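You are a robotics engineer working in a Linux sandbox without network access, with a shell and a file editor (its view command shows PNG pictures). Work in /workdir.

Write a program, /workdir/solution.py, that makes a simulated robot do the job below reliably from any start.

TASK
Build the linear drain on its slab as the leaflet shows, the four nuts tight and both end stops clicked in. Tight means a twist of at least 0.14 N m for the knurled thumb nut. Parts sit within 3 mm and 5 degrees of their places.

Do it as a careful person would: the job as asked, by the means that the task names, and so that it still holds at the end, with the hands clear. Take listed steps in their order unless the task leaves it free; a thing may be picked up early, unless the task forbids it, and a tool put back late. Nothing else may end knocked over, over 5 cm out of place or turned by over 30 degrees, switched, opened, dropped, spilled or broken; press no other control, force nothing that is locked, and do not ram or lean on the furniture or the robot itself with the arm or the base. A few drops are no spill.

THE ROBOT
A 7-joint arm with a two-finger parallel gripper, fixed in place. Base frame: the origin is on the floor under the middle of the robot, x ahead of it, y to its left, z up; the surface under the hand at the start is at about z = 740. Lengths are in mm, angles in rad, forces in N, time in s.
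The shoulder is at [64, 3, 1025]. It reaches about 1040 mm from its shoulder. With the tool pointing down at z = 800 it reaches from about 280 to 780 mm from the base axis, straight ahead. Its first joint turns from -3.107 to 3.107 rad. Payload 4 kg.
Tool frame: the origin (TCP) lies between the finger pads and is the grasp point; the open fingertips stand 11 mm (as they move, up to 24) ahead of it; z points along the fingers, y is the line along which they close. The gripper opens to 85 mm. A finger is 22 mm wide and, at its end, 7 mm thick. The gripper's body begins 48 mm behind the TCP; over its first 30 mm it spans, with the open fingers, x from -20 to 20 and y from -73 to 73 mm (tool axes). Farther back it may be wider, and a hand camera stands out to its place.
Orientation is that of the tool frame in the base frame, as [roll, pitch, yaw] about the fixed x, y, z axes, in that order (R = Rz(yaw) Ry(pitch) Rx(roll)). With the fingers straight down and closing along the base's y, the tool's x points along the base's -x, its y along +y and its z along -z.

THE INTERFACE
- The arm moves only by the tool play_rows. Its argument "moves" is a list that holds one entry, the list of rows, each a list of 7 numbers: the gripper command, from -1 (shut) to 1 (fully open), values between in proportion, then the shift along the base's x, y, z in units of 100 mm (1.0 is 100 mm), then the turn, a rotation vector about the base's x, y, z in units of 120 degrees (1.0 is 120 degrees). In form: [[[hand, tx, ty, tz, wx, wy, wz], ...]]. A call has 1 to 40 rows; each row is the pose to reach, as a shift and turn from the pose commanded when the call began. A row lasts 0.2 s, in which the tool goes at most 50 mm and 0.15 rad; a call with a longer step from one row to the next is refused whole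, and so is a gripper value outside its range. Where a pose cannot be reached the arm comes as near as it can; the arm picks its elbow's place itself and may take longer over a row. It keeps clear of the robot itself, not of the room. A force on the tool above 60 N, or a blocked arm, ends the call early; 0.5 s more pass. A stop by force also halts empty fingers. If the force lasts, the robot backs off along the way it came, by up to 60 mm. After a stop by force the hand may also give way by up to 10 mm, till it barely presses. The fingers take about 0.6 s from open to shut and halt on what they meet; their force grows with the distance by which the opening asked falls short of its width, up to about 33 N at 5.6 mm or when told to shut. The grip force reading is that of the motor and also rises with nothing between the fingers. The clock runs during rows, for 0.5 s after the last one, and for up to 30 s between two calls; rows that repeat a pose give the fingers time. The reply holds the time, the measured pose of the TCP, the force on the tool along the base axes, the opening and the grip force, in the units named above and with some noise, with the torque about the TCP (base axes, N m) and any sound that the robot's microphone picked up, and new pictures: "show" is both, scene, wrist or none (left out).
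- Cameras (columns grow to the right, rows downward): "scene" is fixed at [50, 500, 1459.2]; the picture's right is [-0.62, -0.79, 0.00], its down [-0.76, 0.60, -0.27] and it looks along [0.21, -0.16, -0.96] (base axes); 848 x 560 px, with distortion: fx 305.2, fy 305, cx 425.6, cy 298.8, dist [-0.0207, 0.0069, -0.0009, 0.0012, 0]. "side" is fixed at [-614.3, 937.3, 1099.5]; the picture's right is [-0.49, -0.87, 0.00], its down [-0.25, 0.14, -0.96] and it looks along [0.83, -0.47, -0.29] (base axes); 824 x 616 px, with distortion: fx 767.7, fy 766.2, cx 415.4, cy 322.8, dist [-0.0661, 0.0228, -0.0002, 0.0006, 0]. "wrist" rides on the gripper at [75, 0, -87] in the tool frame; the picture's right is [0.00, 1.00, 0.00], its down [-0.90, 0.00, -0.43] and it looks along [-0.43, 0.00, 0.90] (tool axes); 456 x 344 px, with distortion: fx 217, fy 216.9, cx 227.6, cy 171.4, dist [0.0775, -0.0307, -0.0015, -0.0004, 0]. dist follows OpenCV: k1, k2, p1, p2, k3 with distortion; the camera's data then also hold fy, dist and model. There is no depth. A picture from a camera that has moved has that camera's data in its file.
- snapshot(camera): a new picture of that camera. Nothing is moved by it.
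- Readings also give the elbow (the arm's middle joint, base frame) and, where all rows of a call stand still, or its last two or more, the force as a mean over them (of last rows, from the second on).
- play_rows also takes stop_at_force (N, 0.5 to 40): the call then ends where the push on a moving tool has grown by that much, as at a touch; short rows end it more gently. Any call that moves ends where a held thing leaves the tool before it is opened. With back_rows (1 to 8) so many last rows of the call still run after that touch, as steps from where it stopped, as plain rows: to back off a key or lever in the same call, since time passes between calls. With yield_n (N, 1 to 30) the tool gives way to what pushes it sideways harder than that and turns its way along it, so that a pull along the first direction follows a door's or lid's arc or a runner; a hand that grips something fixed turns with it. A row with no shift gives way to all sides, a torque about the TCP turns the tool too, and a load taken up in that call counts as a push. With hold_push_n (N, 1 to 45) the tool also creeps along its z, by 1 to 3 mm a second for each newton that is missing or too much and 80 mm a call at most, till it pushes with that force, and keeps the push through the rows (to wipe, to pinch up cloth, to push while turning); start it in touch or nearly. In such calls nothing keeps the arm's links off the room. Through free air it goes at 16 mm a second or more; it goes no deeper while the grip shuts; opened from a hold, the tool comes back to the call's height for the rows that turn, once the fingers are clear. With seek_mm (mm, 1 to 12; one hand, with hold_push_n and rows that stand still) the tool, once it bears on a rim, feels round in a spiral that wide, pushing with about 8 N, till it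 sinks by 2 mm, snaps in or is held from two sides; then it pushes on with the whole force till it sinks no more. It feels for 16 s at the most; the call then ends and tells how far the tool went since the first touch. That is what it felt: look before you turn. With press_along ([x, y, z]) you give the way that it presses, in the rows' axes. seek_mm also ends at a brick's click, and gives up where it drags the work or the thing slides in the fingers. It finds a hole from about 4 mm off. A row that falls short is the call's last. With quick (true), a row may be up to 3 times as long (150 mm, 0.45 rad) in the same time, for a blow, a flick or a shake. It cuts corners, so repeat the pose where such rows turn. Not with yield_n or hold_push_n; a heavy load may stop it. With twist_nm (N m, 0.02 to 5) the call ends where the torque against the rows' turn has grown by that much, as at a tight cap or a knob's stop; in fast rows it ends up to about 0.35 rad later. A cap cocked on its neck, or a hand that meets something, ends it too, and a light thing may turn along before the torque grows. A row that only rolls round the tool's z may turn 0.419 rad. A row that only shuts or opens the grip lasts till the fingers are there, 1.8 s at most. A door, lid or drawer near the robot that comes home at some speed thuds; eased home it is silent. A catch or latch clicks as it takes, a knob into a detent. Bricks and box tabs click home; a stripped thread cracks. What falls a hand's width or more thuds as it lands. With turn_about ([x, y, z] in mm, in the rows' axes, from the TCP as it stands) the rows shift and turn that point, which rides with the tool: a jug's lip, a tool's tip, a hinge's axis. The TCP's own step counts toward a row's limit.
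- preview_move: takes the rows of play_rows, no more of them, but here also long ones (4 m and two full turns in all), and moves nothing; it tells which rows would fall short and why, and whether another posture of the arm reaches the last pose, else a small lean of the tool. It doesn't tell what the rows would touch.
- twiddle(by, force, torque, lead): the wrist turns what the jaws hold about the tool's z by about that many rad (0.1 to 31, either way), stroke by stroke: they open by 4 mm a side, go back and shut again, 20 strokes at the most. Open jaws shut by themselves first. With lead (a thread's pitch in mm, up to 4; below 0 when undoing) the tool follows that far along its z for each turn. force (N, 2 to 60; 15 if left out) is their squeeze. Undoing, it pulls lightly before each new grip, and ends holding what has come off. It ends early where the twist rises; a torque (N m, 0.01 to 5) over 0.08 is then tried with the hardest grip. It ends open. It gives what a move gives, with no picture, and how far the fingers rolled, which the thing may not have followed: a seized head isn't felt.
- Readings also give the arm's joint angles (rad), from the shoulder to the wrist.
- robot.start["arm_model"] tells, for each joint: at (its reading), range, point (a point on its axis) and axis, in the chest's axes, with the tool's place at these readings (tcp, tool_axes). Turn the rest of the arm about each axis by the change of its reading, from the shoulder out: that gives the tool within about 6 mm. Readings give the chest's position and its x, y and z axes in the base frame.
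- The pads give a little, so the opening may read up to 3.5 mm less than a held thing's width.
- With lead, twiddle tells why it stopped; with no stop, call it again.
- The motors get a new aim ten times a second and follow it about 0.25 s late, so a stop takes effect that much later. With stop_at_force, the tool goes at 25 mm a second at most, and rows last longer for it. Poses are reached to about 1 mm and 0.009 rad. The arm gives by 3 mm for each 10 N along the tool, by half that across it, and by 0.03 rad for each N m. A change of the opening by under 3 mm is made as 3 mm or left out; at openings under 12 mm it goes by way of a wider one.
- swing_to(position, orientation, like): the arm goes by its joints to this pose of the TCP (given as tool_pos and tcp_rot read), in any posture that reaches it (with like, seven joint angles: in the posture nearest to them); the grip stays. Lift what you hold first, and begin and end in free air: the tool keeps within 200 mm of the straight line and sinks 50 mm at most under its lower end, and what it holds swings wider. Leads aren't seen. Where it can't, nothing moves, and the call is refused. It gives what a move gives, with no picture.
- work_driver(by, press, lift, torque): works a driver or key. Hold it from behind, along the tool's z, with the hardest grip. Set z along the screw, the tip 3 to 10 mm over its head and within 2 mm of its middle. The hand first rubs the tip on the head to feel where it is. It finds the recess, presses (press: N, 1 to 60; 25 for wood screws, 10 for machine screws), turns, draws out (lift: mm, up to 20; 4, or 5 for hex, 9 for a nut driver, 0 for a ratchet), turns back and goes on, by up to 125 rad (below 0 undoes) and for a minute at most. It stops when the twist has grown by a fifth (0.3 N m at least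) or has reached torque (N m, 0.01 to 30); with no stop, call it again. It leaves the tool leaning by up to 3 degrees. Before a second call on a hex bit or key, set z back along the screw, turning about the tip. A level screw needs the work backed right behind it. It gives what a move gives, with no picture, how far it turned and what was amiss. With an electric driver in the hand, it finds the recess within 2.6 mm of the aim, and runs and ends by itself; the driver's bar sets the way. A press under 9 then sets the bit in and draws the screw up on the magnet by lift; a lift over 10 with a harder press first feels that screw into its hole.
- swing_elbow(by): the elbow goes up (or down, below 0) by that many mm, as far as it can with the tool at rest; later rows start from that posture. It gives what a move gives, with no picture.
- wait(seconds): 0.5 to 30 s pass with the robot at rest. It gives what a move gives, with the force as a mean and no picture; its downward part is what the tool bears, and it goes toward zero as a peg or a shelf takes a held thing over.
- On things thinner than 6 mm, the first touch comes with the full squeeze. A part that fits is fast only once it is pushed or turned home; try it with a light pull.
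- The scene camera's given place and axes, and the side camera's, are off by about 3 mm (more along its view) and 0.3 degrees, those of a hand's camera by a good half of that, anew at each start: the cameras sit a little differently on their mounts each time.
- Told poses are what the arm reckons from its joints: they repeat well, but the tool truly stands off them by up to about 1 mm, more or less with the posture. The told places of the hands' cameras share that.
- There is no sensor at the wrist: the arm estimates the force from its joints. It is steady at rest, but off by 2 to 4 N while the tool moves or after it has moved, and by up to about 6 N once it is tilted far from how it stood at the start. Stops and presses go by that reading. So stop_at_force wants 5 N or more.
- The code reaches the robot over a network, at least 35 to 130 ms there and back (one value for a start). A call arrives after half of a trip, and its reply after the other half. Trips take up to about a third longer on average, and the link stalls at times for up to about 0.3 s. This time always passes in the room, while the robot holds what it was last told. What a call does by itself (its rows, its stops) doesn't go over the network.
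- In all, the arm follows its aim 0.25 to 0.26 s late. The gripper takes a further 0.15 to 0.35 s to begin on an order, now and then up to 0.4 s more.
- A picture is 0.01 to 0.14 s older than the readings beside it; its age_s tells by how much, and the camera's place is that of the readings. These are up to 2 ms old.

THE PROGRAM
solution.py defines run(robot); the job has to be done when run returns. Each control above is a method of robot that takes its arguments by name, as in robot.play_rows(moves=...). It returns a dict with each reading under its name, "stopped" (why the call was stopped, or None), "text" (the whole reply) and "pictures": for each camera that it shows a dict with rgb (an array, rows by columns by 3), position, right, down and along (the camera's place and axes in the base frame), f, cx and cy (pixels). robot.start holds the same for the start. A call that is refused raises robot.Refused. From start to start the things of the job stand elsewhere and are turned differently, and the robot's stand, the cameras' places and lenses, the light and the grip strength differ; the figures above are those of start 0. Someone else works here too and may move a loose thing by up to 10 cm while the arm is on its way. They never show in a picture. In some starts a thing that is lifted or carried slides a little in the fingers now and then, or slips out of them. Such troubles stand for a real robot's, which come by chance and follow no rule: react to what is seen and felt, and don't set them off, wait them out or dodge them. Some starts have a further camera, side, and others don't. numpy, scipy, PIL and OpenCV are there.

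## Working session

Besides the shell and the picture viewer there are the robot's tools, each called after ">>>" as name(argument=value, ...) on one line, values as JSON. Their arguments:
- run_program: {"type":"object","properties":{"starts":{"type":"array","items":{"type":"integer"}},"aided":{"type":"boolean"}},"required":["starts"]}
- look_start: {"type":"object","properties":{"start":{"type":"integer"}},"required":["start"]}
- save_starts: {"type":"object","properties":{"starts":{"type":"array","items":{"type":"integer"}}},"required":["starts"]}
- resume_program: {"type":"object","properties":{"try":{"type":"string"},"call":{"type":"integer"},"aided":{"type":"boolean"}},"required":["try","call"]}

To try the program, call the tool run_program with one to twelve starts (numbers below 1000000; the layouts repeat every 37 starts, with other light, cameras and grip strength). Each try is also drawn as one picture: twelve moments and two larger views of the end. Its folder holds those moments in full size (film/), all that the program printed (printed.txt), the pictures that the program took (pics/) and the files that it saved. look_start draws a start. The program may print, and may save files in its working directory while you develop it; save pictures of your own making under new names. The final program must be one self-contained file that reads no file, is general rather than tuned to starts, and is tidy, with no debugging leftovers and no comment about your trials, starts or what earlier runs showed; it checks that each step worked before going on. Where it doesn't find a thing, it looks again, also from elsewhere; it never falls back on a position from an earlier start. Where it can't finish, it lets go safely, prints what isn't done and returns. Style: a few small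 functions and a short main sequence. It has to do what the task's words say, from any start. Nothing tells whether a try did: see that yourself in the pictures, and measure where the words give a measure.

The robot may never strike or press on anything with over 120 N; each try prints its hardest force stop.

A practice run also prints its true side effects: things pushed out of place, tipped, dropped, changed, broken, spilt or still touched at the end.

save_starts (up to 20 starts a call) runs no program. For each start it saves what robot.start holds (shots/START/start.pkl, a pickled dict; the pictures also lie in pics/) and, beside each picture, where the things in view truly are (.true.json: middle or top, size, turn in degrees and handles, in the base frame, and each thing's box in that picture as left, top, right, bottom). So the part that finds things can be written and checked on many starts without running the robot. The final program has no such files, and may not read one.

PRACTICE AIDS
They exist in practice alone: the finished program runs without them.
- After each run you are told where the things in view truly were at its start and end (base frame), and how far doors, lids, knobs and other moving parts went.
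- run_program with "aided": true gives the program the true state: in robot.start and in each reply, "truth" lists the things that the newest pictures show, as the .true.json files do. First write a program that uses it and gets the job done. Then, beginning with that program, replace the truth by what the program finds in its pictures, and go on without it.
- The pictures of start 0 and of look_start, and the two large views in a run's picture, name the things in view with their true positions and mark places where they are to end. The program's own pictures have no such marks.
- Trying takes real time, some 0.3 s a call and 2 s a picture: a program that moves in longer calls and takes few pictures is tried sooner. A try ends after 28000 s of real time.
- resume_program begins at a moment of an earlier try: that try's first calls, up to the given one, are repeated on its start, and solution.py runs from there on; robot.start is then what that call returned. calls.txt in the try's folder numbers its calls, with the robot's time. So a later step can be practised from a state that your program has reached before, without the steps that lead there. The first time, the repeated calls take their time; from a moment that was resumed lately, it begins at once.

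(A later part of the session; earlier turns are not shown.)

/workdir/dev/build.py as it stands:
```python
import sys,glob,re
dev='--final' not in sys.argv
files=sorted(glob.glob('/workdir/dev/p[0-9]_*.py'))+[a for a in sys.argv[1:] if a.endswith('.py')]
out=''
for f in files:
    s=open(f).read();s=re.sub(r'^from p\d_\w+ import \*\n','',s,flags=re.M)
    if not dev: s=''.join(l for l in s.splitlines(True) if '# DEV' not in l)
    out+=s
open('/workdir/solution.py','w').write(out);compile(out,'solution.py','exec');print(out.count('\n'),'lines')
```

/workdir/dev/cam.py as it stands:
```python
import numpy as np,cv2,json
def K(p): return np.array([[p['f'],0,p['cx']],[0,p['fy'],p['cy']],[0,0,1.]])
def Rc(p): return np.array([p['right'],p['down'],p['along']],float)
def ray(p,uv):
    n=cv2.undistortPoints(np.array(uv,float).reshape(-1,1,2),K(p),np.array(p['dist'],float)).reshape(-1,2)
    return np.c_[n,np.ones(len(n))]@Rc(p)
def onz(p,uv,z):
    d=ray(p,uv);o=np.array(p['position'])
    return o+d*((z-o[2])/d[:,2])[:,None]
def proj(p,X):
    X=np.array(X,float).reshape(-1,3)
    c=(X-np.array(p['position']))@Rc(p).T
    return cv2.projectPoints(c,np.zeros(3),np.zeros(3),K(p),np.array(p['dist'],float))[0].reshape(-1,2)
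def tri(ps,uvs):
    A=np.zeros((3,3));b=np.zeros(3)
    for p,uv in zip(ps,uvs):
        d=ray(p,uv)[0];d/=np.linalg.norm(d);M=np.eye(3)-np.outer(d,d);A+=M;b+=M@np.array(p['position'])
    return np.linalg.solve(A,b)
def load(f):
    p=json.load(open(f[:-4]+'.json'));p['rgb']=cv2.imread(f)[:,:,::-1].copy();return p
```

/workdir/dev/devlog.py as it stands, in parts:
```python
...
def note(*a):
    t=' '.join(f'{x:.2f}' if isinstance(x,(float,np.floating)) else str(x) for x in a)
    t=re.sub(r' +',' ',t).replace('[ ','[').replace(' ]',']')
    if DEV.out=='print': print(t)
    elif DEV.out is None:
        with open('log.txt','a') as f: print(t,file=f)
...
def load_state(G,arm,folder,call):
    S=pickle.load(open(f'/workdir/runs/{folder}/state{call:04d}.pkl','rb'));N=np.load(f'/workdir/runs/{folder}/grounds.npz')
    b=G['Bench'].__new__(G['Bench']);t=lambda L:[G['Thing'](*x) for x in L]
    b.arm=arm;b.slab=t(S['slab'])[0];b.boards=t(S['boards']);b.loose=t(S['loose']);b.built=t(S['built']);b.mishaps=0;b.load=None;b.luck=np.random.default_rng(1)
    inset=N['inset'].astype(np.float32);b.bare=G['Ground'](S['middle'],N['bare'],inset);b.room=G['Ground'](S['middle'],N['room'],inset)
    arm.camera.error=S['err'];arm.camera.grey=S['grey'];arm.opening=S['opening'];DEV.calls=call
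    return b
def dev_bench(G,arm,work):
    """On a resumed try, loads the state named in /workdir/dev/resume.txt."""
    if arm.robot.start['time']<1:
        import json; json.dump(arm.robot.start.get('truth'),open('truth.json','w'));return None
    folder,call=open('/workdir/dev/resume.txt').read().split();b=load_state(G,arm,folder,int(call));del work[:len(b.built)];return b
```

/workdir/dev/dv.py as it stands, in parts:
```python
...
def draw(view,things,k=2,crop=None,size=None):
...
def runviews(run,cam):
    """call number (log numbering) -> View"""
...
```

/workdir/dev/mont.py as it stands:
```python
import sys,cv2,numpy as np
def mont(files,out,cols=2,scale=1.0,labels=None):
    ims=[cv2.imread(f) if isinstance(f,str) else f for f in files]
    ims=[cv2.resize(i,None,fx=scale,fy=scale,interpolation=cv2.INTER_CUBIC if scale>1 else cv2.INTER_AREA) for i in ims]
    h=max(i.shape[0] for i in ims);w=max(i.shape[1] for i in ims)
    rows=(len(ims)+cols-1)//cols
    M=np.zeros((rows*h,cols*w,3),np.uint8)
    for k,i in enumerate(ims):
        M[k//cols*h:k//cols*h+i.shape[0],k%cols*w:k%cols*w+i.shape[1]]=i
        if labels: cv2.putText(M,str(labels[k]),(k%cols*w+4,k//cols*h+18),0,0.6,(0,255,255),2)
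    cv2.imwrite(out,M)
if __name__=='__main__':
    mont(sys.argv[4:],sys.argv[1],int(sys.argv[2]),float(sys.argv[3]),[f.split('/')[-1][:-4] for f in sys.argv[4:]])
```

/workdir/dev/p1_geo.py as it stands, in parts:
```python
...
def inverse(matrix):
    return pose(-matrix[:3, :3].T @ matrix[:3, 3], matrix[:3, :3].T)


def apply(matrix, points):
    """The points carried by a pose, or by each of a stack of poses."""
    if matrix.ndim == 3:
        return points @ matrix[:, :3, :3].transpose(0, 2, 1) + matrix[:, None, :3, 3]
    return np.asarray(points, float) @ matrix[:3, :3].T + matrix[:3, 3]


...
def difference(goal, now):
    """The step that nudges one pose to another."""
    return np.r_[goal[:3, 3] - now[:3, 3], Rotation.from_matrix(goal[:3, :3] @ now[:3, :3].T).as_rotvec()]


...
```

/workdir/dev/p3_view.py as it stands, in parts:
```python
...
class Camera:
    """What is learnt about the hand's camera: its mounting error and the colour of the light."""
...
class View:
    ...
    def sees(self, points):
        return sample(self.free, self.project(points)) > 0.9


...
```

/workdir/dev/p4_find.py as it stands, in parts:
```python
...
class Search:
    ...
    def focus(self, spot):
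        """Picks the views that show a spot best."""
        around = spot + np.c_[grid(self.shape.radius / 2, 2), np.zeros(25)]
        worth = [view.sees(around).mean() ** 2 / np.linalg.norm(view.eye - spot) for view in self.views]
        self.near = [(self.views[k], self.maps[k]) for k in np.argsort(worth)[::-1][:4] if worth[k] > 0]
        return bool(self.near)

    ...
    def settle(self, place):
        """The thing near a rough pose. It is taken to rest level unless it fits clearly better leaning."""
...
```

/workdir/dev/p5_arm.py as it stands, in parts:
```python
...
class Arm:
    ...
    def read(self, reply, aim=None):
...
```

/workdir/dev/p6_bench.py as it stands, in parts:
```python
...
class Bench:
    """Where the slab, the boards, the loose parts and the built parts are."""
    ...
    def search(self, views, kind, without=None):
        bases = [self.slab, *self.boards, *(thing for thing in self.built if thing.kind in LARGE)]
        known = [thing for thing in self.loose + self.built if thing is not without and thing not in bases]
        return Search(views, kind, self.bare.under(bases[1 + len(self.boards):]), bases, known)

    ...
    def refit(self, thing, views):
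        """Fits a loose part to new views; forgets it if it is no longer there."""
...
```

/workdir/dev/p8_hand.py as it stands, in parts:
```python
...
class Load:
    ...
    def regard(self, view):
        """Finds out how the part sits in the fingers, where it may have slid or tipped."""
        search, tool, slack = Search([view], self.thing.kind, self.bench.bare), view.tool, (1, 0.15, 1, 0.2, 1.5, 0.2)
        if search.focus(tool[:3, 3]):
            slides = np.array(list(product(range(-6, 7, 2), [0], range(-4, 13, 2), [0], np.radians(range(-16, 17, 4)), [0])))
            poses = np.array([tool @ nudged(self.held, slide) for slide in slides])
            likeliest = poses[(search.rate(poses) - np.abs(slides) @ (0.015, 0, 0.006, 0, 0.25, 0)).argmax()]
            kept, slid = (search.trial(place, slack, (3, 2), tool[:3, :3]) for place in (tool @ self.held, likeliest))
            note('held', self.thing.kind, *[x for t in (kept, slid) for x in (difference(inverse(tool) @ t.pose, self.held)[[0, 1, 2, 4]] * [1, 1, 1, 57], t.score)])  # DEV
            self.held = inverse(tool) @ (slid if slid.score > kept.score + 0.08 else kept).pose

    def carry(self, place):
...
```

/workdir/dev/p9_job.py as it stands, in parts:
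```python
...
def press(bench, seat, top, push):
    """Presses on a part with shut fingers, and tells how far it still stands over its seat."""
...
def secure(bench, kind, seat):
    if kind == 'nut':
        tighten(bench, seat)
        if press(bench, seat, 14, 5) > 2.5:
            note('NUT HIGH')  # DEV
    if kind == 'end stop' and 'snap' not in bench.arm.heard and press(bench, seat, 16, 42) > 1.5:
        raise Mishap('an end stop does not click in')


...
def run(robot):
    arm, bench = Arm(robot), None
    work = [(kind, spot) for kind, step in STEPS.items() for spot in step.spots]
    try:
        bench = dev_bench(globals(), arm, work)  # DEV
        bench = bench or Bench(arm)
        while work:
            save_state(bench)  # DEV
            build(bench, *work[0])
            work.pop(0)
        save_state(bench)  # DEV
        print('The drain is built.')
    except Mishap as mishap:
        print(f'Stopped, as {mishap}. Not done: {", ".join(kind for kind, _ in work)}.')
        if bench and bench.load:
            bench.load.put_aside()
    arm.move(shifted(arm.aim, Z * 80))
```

View /workdir/dev/m1.png

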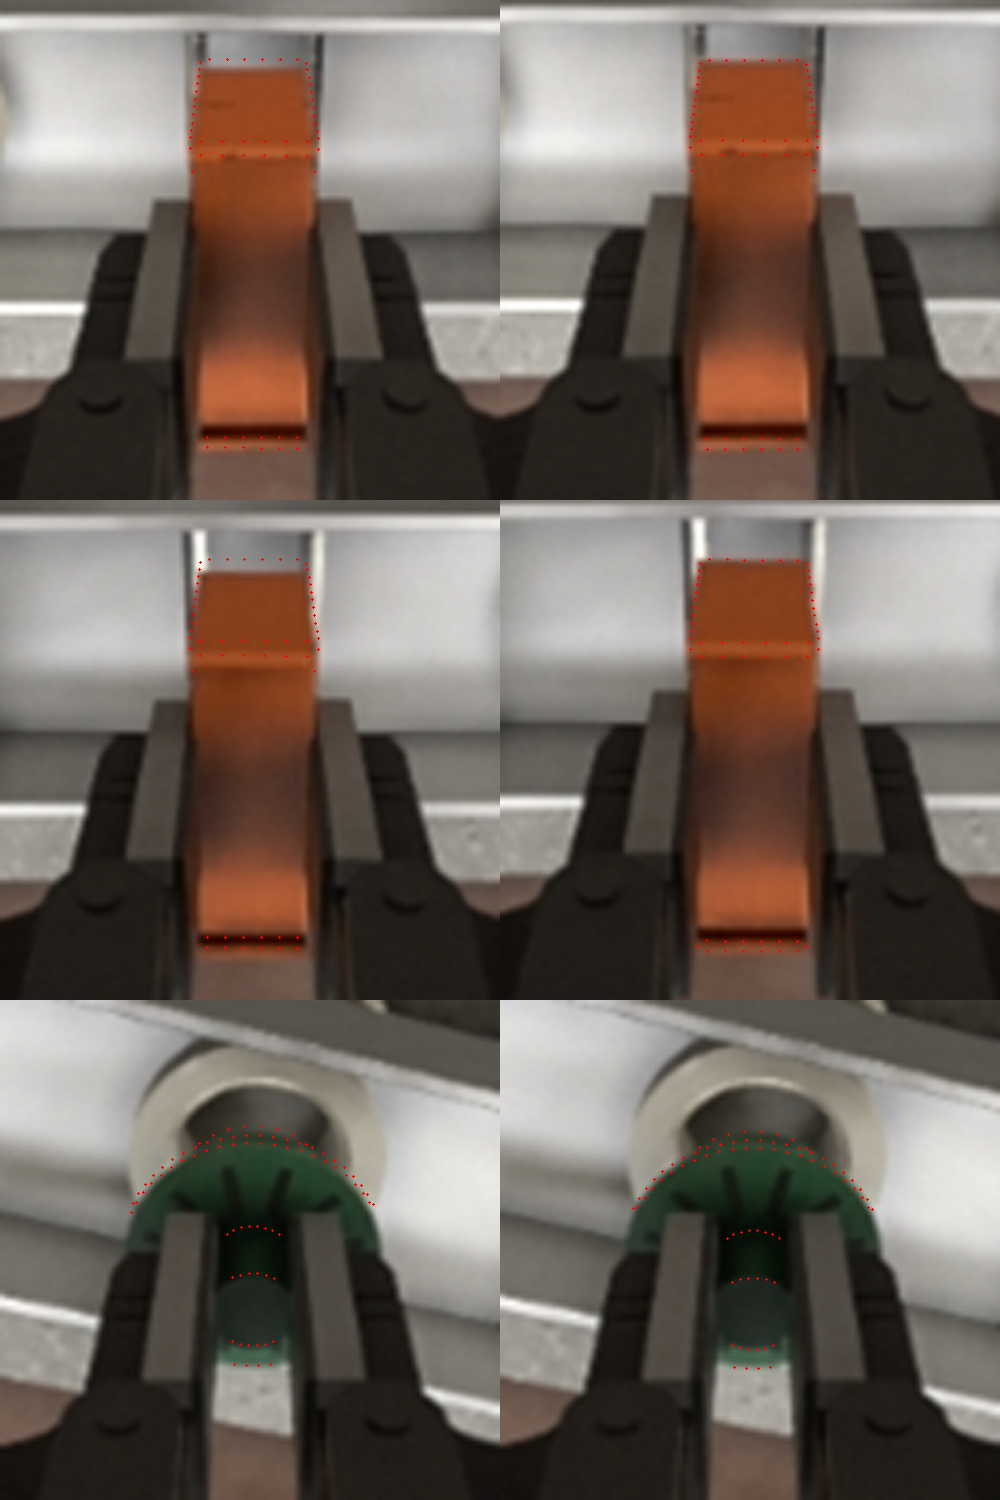

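```bash
cd /workdir/dev; ls /workdir/runs; cat > t16.py <<'EOF'
from dv import *
from p9_job import *
DEV.out='print'
class FakeArm: pass
def bench(run,call):
    a=FakeArm();a.camera=Camera();b=load_state(globals(),a,run,call);return b
b=bench('014_start0',132);b.bare.heights[:]-=.9;V=runviews('017_start0',b.arm.camera)
ims=[]
for t in [t for t in b.loose if t.kind in('bridge','sieve')]:
    vs=[c for c in V if V[c].sees(apply(t.pose,t.shape.corners)).all() and np.linalg.norm(V[c].eye-t.place)<200 and c<={'sieve':190}.get(t.kind,221)]
    print(t,vs,[round(np.linalg.norm(V[c].eye-t.place)) for c in vs])
    vs=[c for c in vs if (s:=b.search([V[c]],t.kind,t)).focus(t.place) and s.settle(t.pose).score>.7]
    vs.sort(key=lambda c:np.linalg.norm(V[c].eye-t.place));vs=vs[:3]
    b.refit(t,[V[c] for c in vs])
    ims.append(np.hstack([draw(V[c],[(t.shape,t.pose)],crop=38,size=500) for c in (vs*3)[:3]]))
cv2.imwrite('m1.png',np.vstack(ims))
EOF
python3 t16.py
```

```text
002_start1
004_start0
005_start0
006_start0
007_start0
008_start3
009_start38
009_start39
009_start40
009_start41
009_start42
009_start43
009_start44
009_start45
009_start46
009_start47
009_start48
009_start49
010_start0
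011_start0
012_start49
013_start49
014_start0
015_start0
016_start0
017_start0
<sieve [435.9 215.2 766.8] z[0. 0. 1.] x30.0 s0.95> [186, 188] [174, 156]
refit <sieve [435.5 214.6 766.1] z[-0. -0. 1.] x30.5 s0.84> [-0.4 -0.56 -0.71 0. -0. 0.45]
<bridge [452.1 297.7 766. ] z[0. 0. 1.] x135.2 s0.85> [136, 152, 169, 171, 186, 188, 202, 204, 218] [196, 185, 189, 134, 194, 151, 173, 150, 194]
refit <bridge [451.9 297.2 764.9] z[-0. -0. 1.] x135.1 s0.84> [-0.22 -0.45 -1.05 0. -0. -0.05]
<bridge [521.8 233.6 760.4] z[ 0.28 -0.    0.96] x90.5 s0.90> [218, 220] [175, 154]
refit <bridge [520.8 232.8 758.9] z[0.28 0. 0.96] x90.4 s0.96> [-0.97 -0.79 -1.48 -0.21 0.32 -0.13]
```

View /workdir/dev/m1.png

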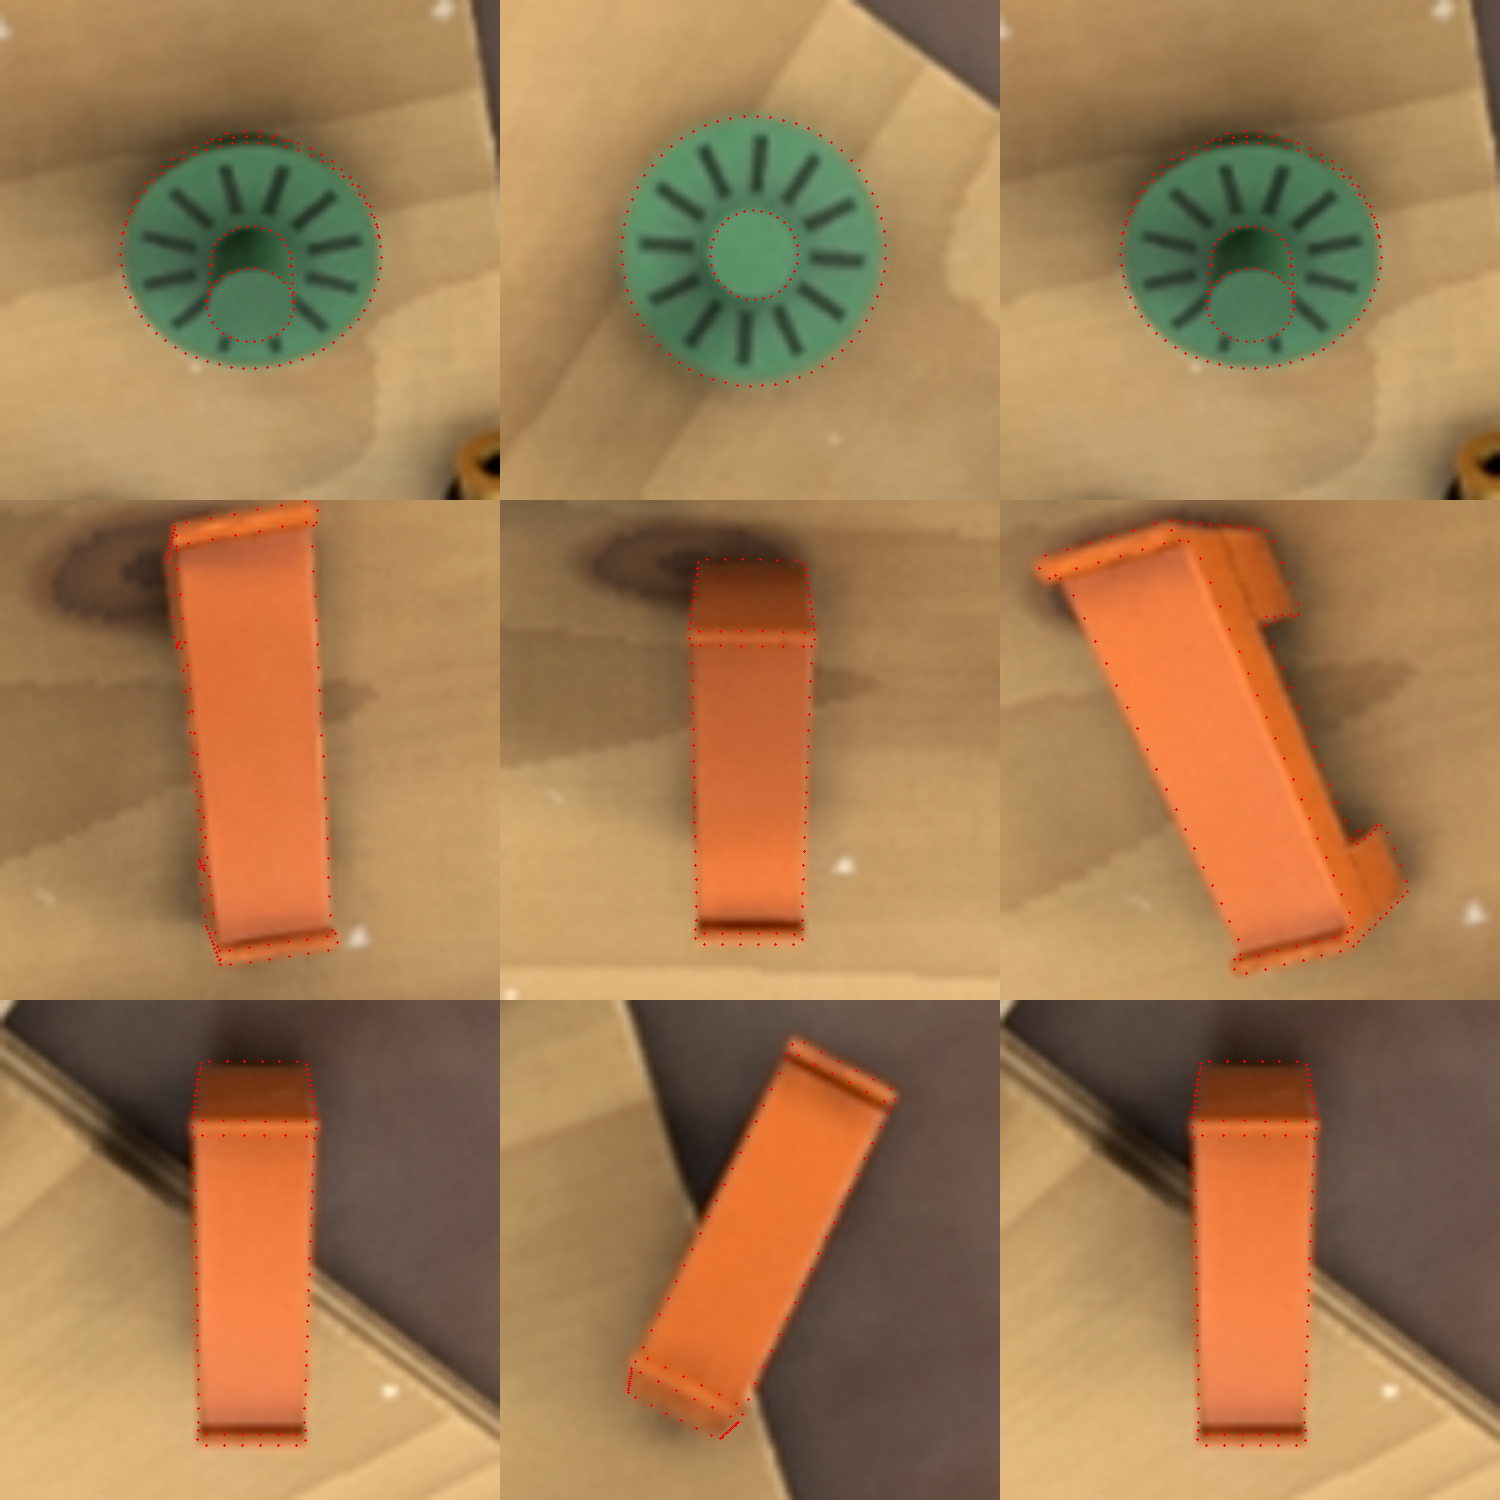

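```bash
cd /workdir/dev; grep -h -o "| [^|]*\(snap\|pop\|heard\|sound\)[^|]*" /workdir/runs/01[4-7]*/log.txt | sort | uniq -c | head; grep -h "heard" /workdir/runs/01[4-7]*/log.txt | head -3 | cut -c1-500; grep -h "twiddle" /workdir/runs/016*/log.txt | head -4 | cut -c1-600; grep -h "^held" /workdir/runs/01[4-7]*/log.txt
```

```text
      2 | heard: snap 
 #146 play_rows {'hold_push_n': 32, 'press_along': [0, 0, -1]} t398.1 [283.4 425.6 818.2] F [-9.1 0.9 29.2] w 11.50 g 32.70 q [0.6 0.8 -0.6 1.7 0.4 0.8 -0.5] mean force: [-9.96, 2.59, 24.55] | heard: snap 
 #148 play_rows t402.5 [285.2 422.4 833.] F [-5.7 3.6 -1.3] w 24.50 g 1.20 q [0.6 0.8 -0.6 1.7 0.3 0.8 -0.5] heard: pop 
 #164 play_rows t433.9 [92.4 616.7 835.3] F [-2.7 2. 1.1] w 23.90 g 0.10 q [1.3 1. -0.5 1.1 0.4 1.2 -1.] mean force: [-2.65, 1.8, 1.12] | heard: snap 
 #146 twiddle {'by': 12.6, 'force': 15, 'torque': 0.2, 'lead': 1.0} t438.5 [204.8 422.4 842.1] F [-1.4 1. 0.9] w 34.70 g 0.00 q [1.6 0.6 0.6 1.8 -0.5 0.8 -2.9] mean force: [-1.37, 1.04, 0.85] | fingers rolled: 12.601 | strokes: 5 
 #148 twiddle {'by': 12.6, 'force': 15, 'torque': 0.2, 'lead': 1.0} t506.8 [205. 422.5 842.] F [-3.1 3.1 0.3] w 34.40 g 0.10 q [1.1 0.6 -0.3 1.8 0.2 0.8 -0.4] mean force: [-3.11, 3.09, 0.33] | fingers rolled: 12.601 | strokes: 6 
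 #150 twiddle {'by': 12.6, 'force': 15, 'torque': 0.2, 'lead': 1.0} t565.8 [204.8 422.2 840.5] F [-2.9 2.7 0.] w 34.40 g 0.10 q [1.1 0.6 -0.2 1.8 0.2 0.8 -0.5] mean force: [-2.96, 2.64, 0.0] | fingers rolled: 12.601 | strokes: 6 
 #152 twiddle {'by': 12.6, 'force': 15, 'torque': 0.2, 'lead': 1.0} t578.7 [204.7 422.4 840.5] F [-1.5 3.2 0.1] w 32.50 g 0.00 q [1.2 0.6 -0.1 1.8 0.1 0.8 -0.9] mean force: [-1.55, 3.21, 0.07] | fingers rolled: 0.367 | strokes: 2 | stopped: the twist at the wrist rose to the torque asked for STOP
held seal [2.02 0.01 -0.09 0.03 -2.1 0.] 0.18 True
held sleeve [-0.08 0.09 -0.45 -0.04 0.01 -0.] 0.36 True
held sleeve [0.02 0.15 -0.13 -0.02 0.27 -0.] 0.36 True
held sleeve [-0.24 0.12 -0.22 -0.01 -0.14 0.] 0.40 True
held sleeve [0.18 0.09 -0.25 -0.02 -0.92 0.] 0.53 True
held channel [-0.81 -0.22 -1.02 -0.14 0.19 -0.11] 0.53 True
held seal [-0.7 0.27 -0.46 -0.07 -0.03 -0.] 0.46 True
held nut [-0.58 0.36 -0.37 0.12 -0.08 0.] 0.53 True
held end stop [0.59 0.15 -0.3 0.03 -0.01 0.15] 0.41
held end stop [-0.09 0.13 -0.78 0.04 -0.08 0.12] 0.63
held trap [-0.57 0.15 0.04 0.06 0.09 -0.] 0.46
held sieve [-0.43 0.05 0.33 0.02 0.61 0.] 0.39
held bridge [-1.03 0.06 0.96 0.02 -0.74 0.05] 0.50
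held bridge [-0. 0.01 0.27 0.01 2.75 0.] 0.52
```

```bash
cd /workdir/dev; python3 - <<'EOF'
s=open('p8_hand.py').read()
s=s.replace("""            self.held = inverse(tool) @ (slid if slid.score > kept.score + 0.08 else kept).pose
""","""            far = np.linalg.norm(difference(slid.pose, tool @ self.held) * (1, 1, 1, 50, 50, 50)) > 3.5
            self.held = inverse(tool) @ (slid if far and slid.score > kept.score + 0.08 else kept).pose
""")
open('p8_hand.py','w').write(s)
s=open('p9_job.py').read()
s=s.replace("""    if kind == 'end stop' and 'snap' not in bench.arm.heard and press(bench, seat, 16, 42) > 1.5:""","""    note('heard', bench.arm.heard)  # DEV
    clicked = bench.arm.heard.rfind('snap') > bench.arm.heard.rfind('pop')
    if kind == 'end stop' and not clicked and press(bench, seat, 16, 42) > 1.5:""")
s=s.replace("""        bench = dev_bench(globals(), arm, work)  # DEV
        bench = bench or Bench(arm)
""","""        bench = dev_bench(globals(), arm, work)  # DEV
        if not bench:  # DEV
            bench = Bench(arm)  # DEV
        if 0:  # DEV
         pass  # DEV
        bench = bench or Bench(arm)
""") if 0 else s
open('p9_job.py','w').write(s)
EOF
python3 build.py
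```

```text
1322 lines
```

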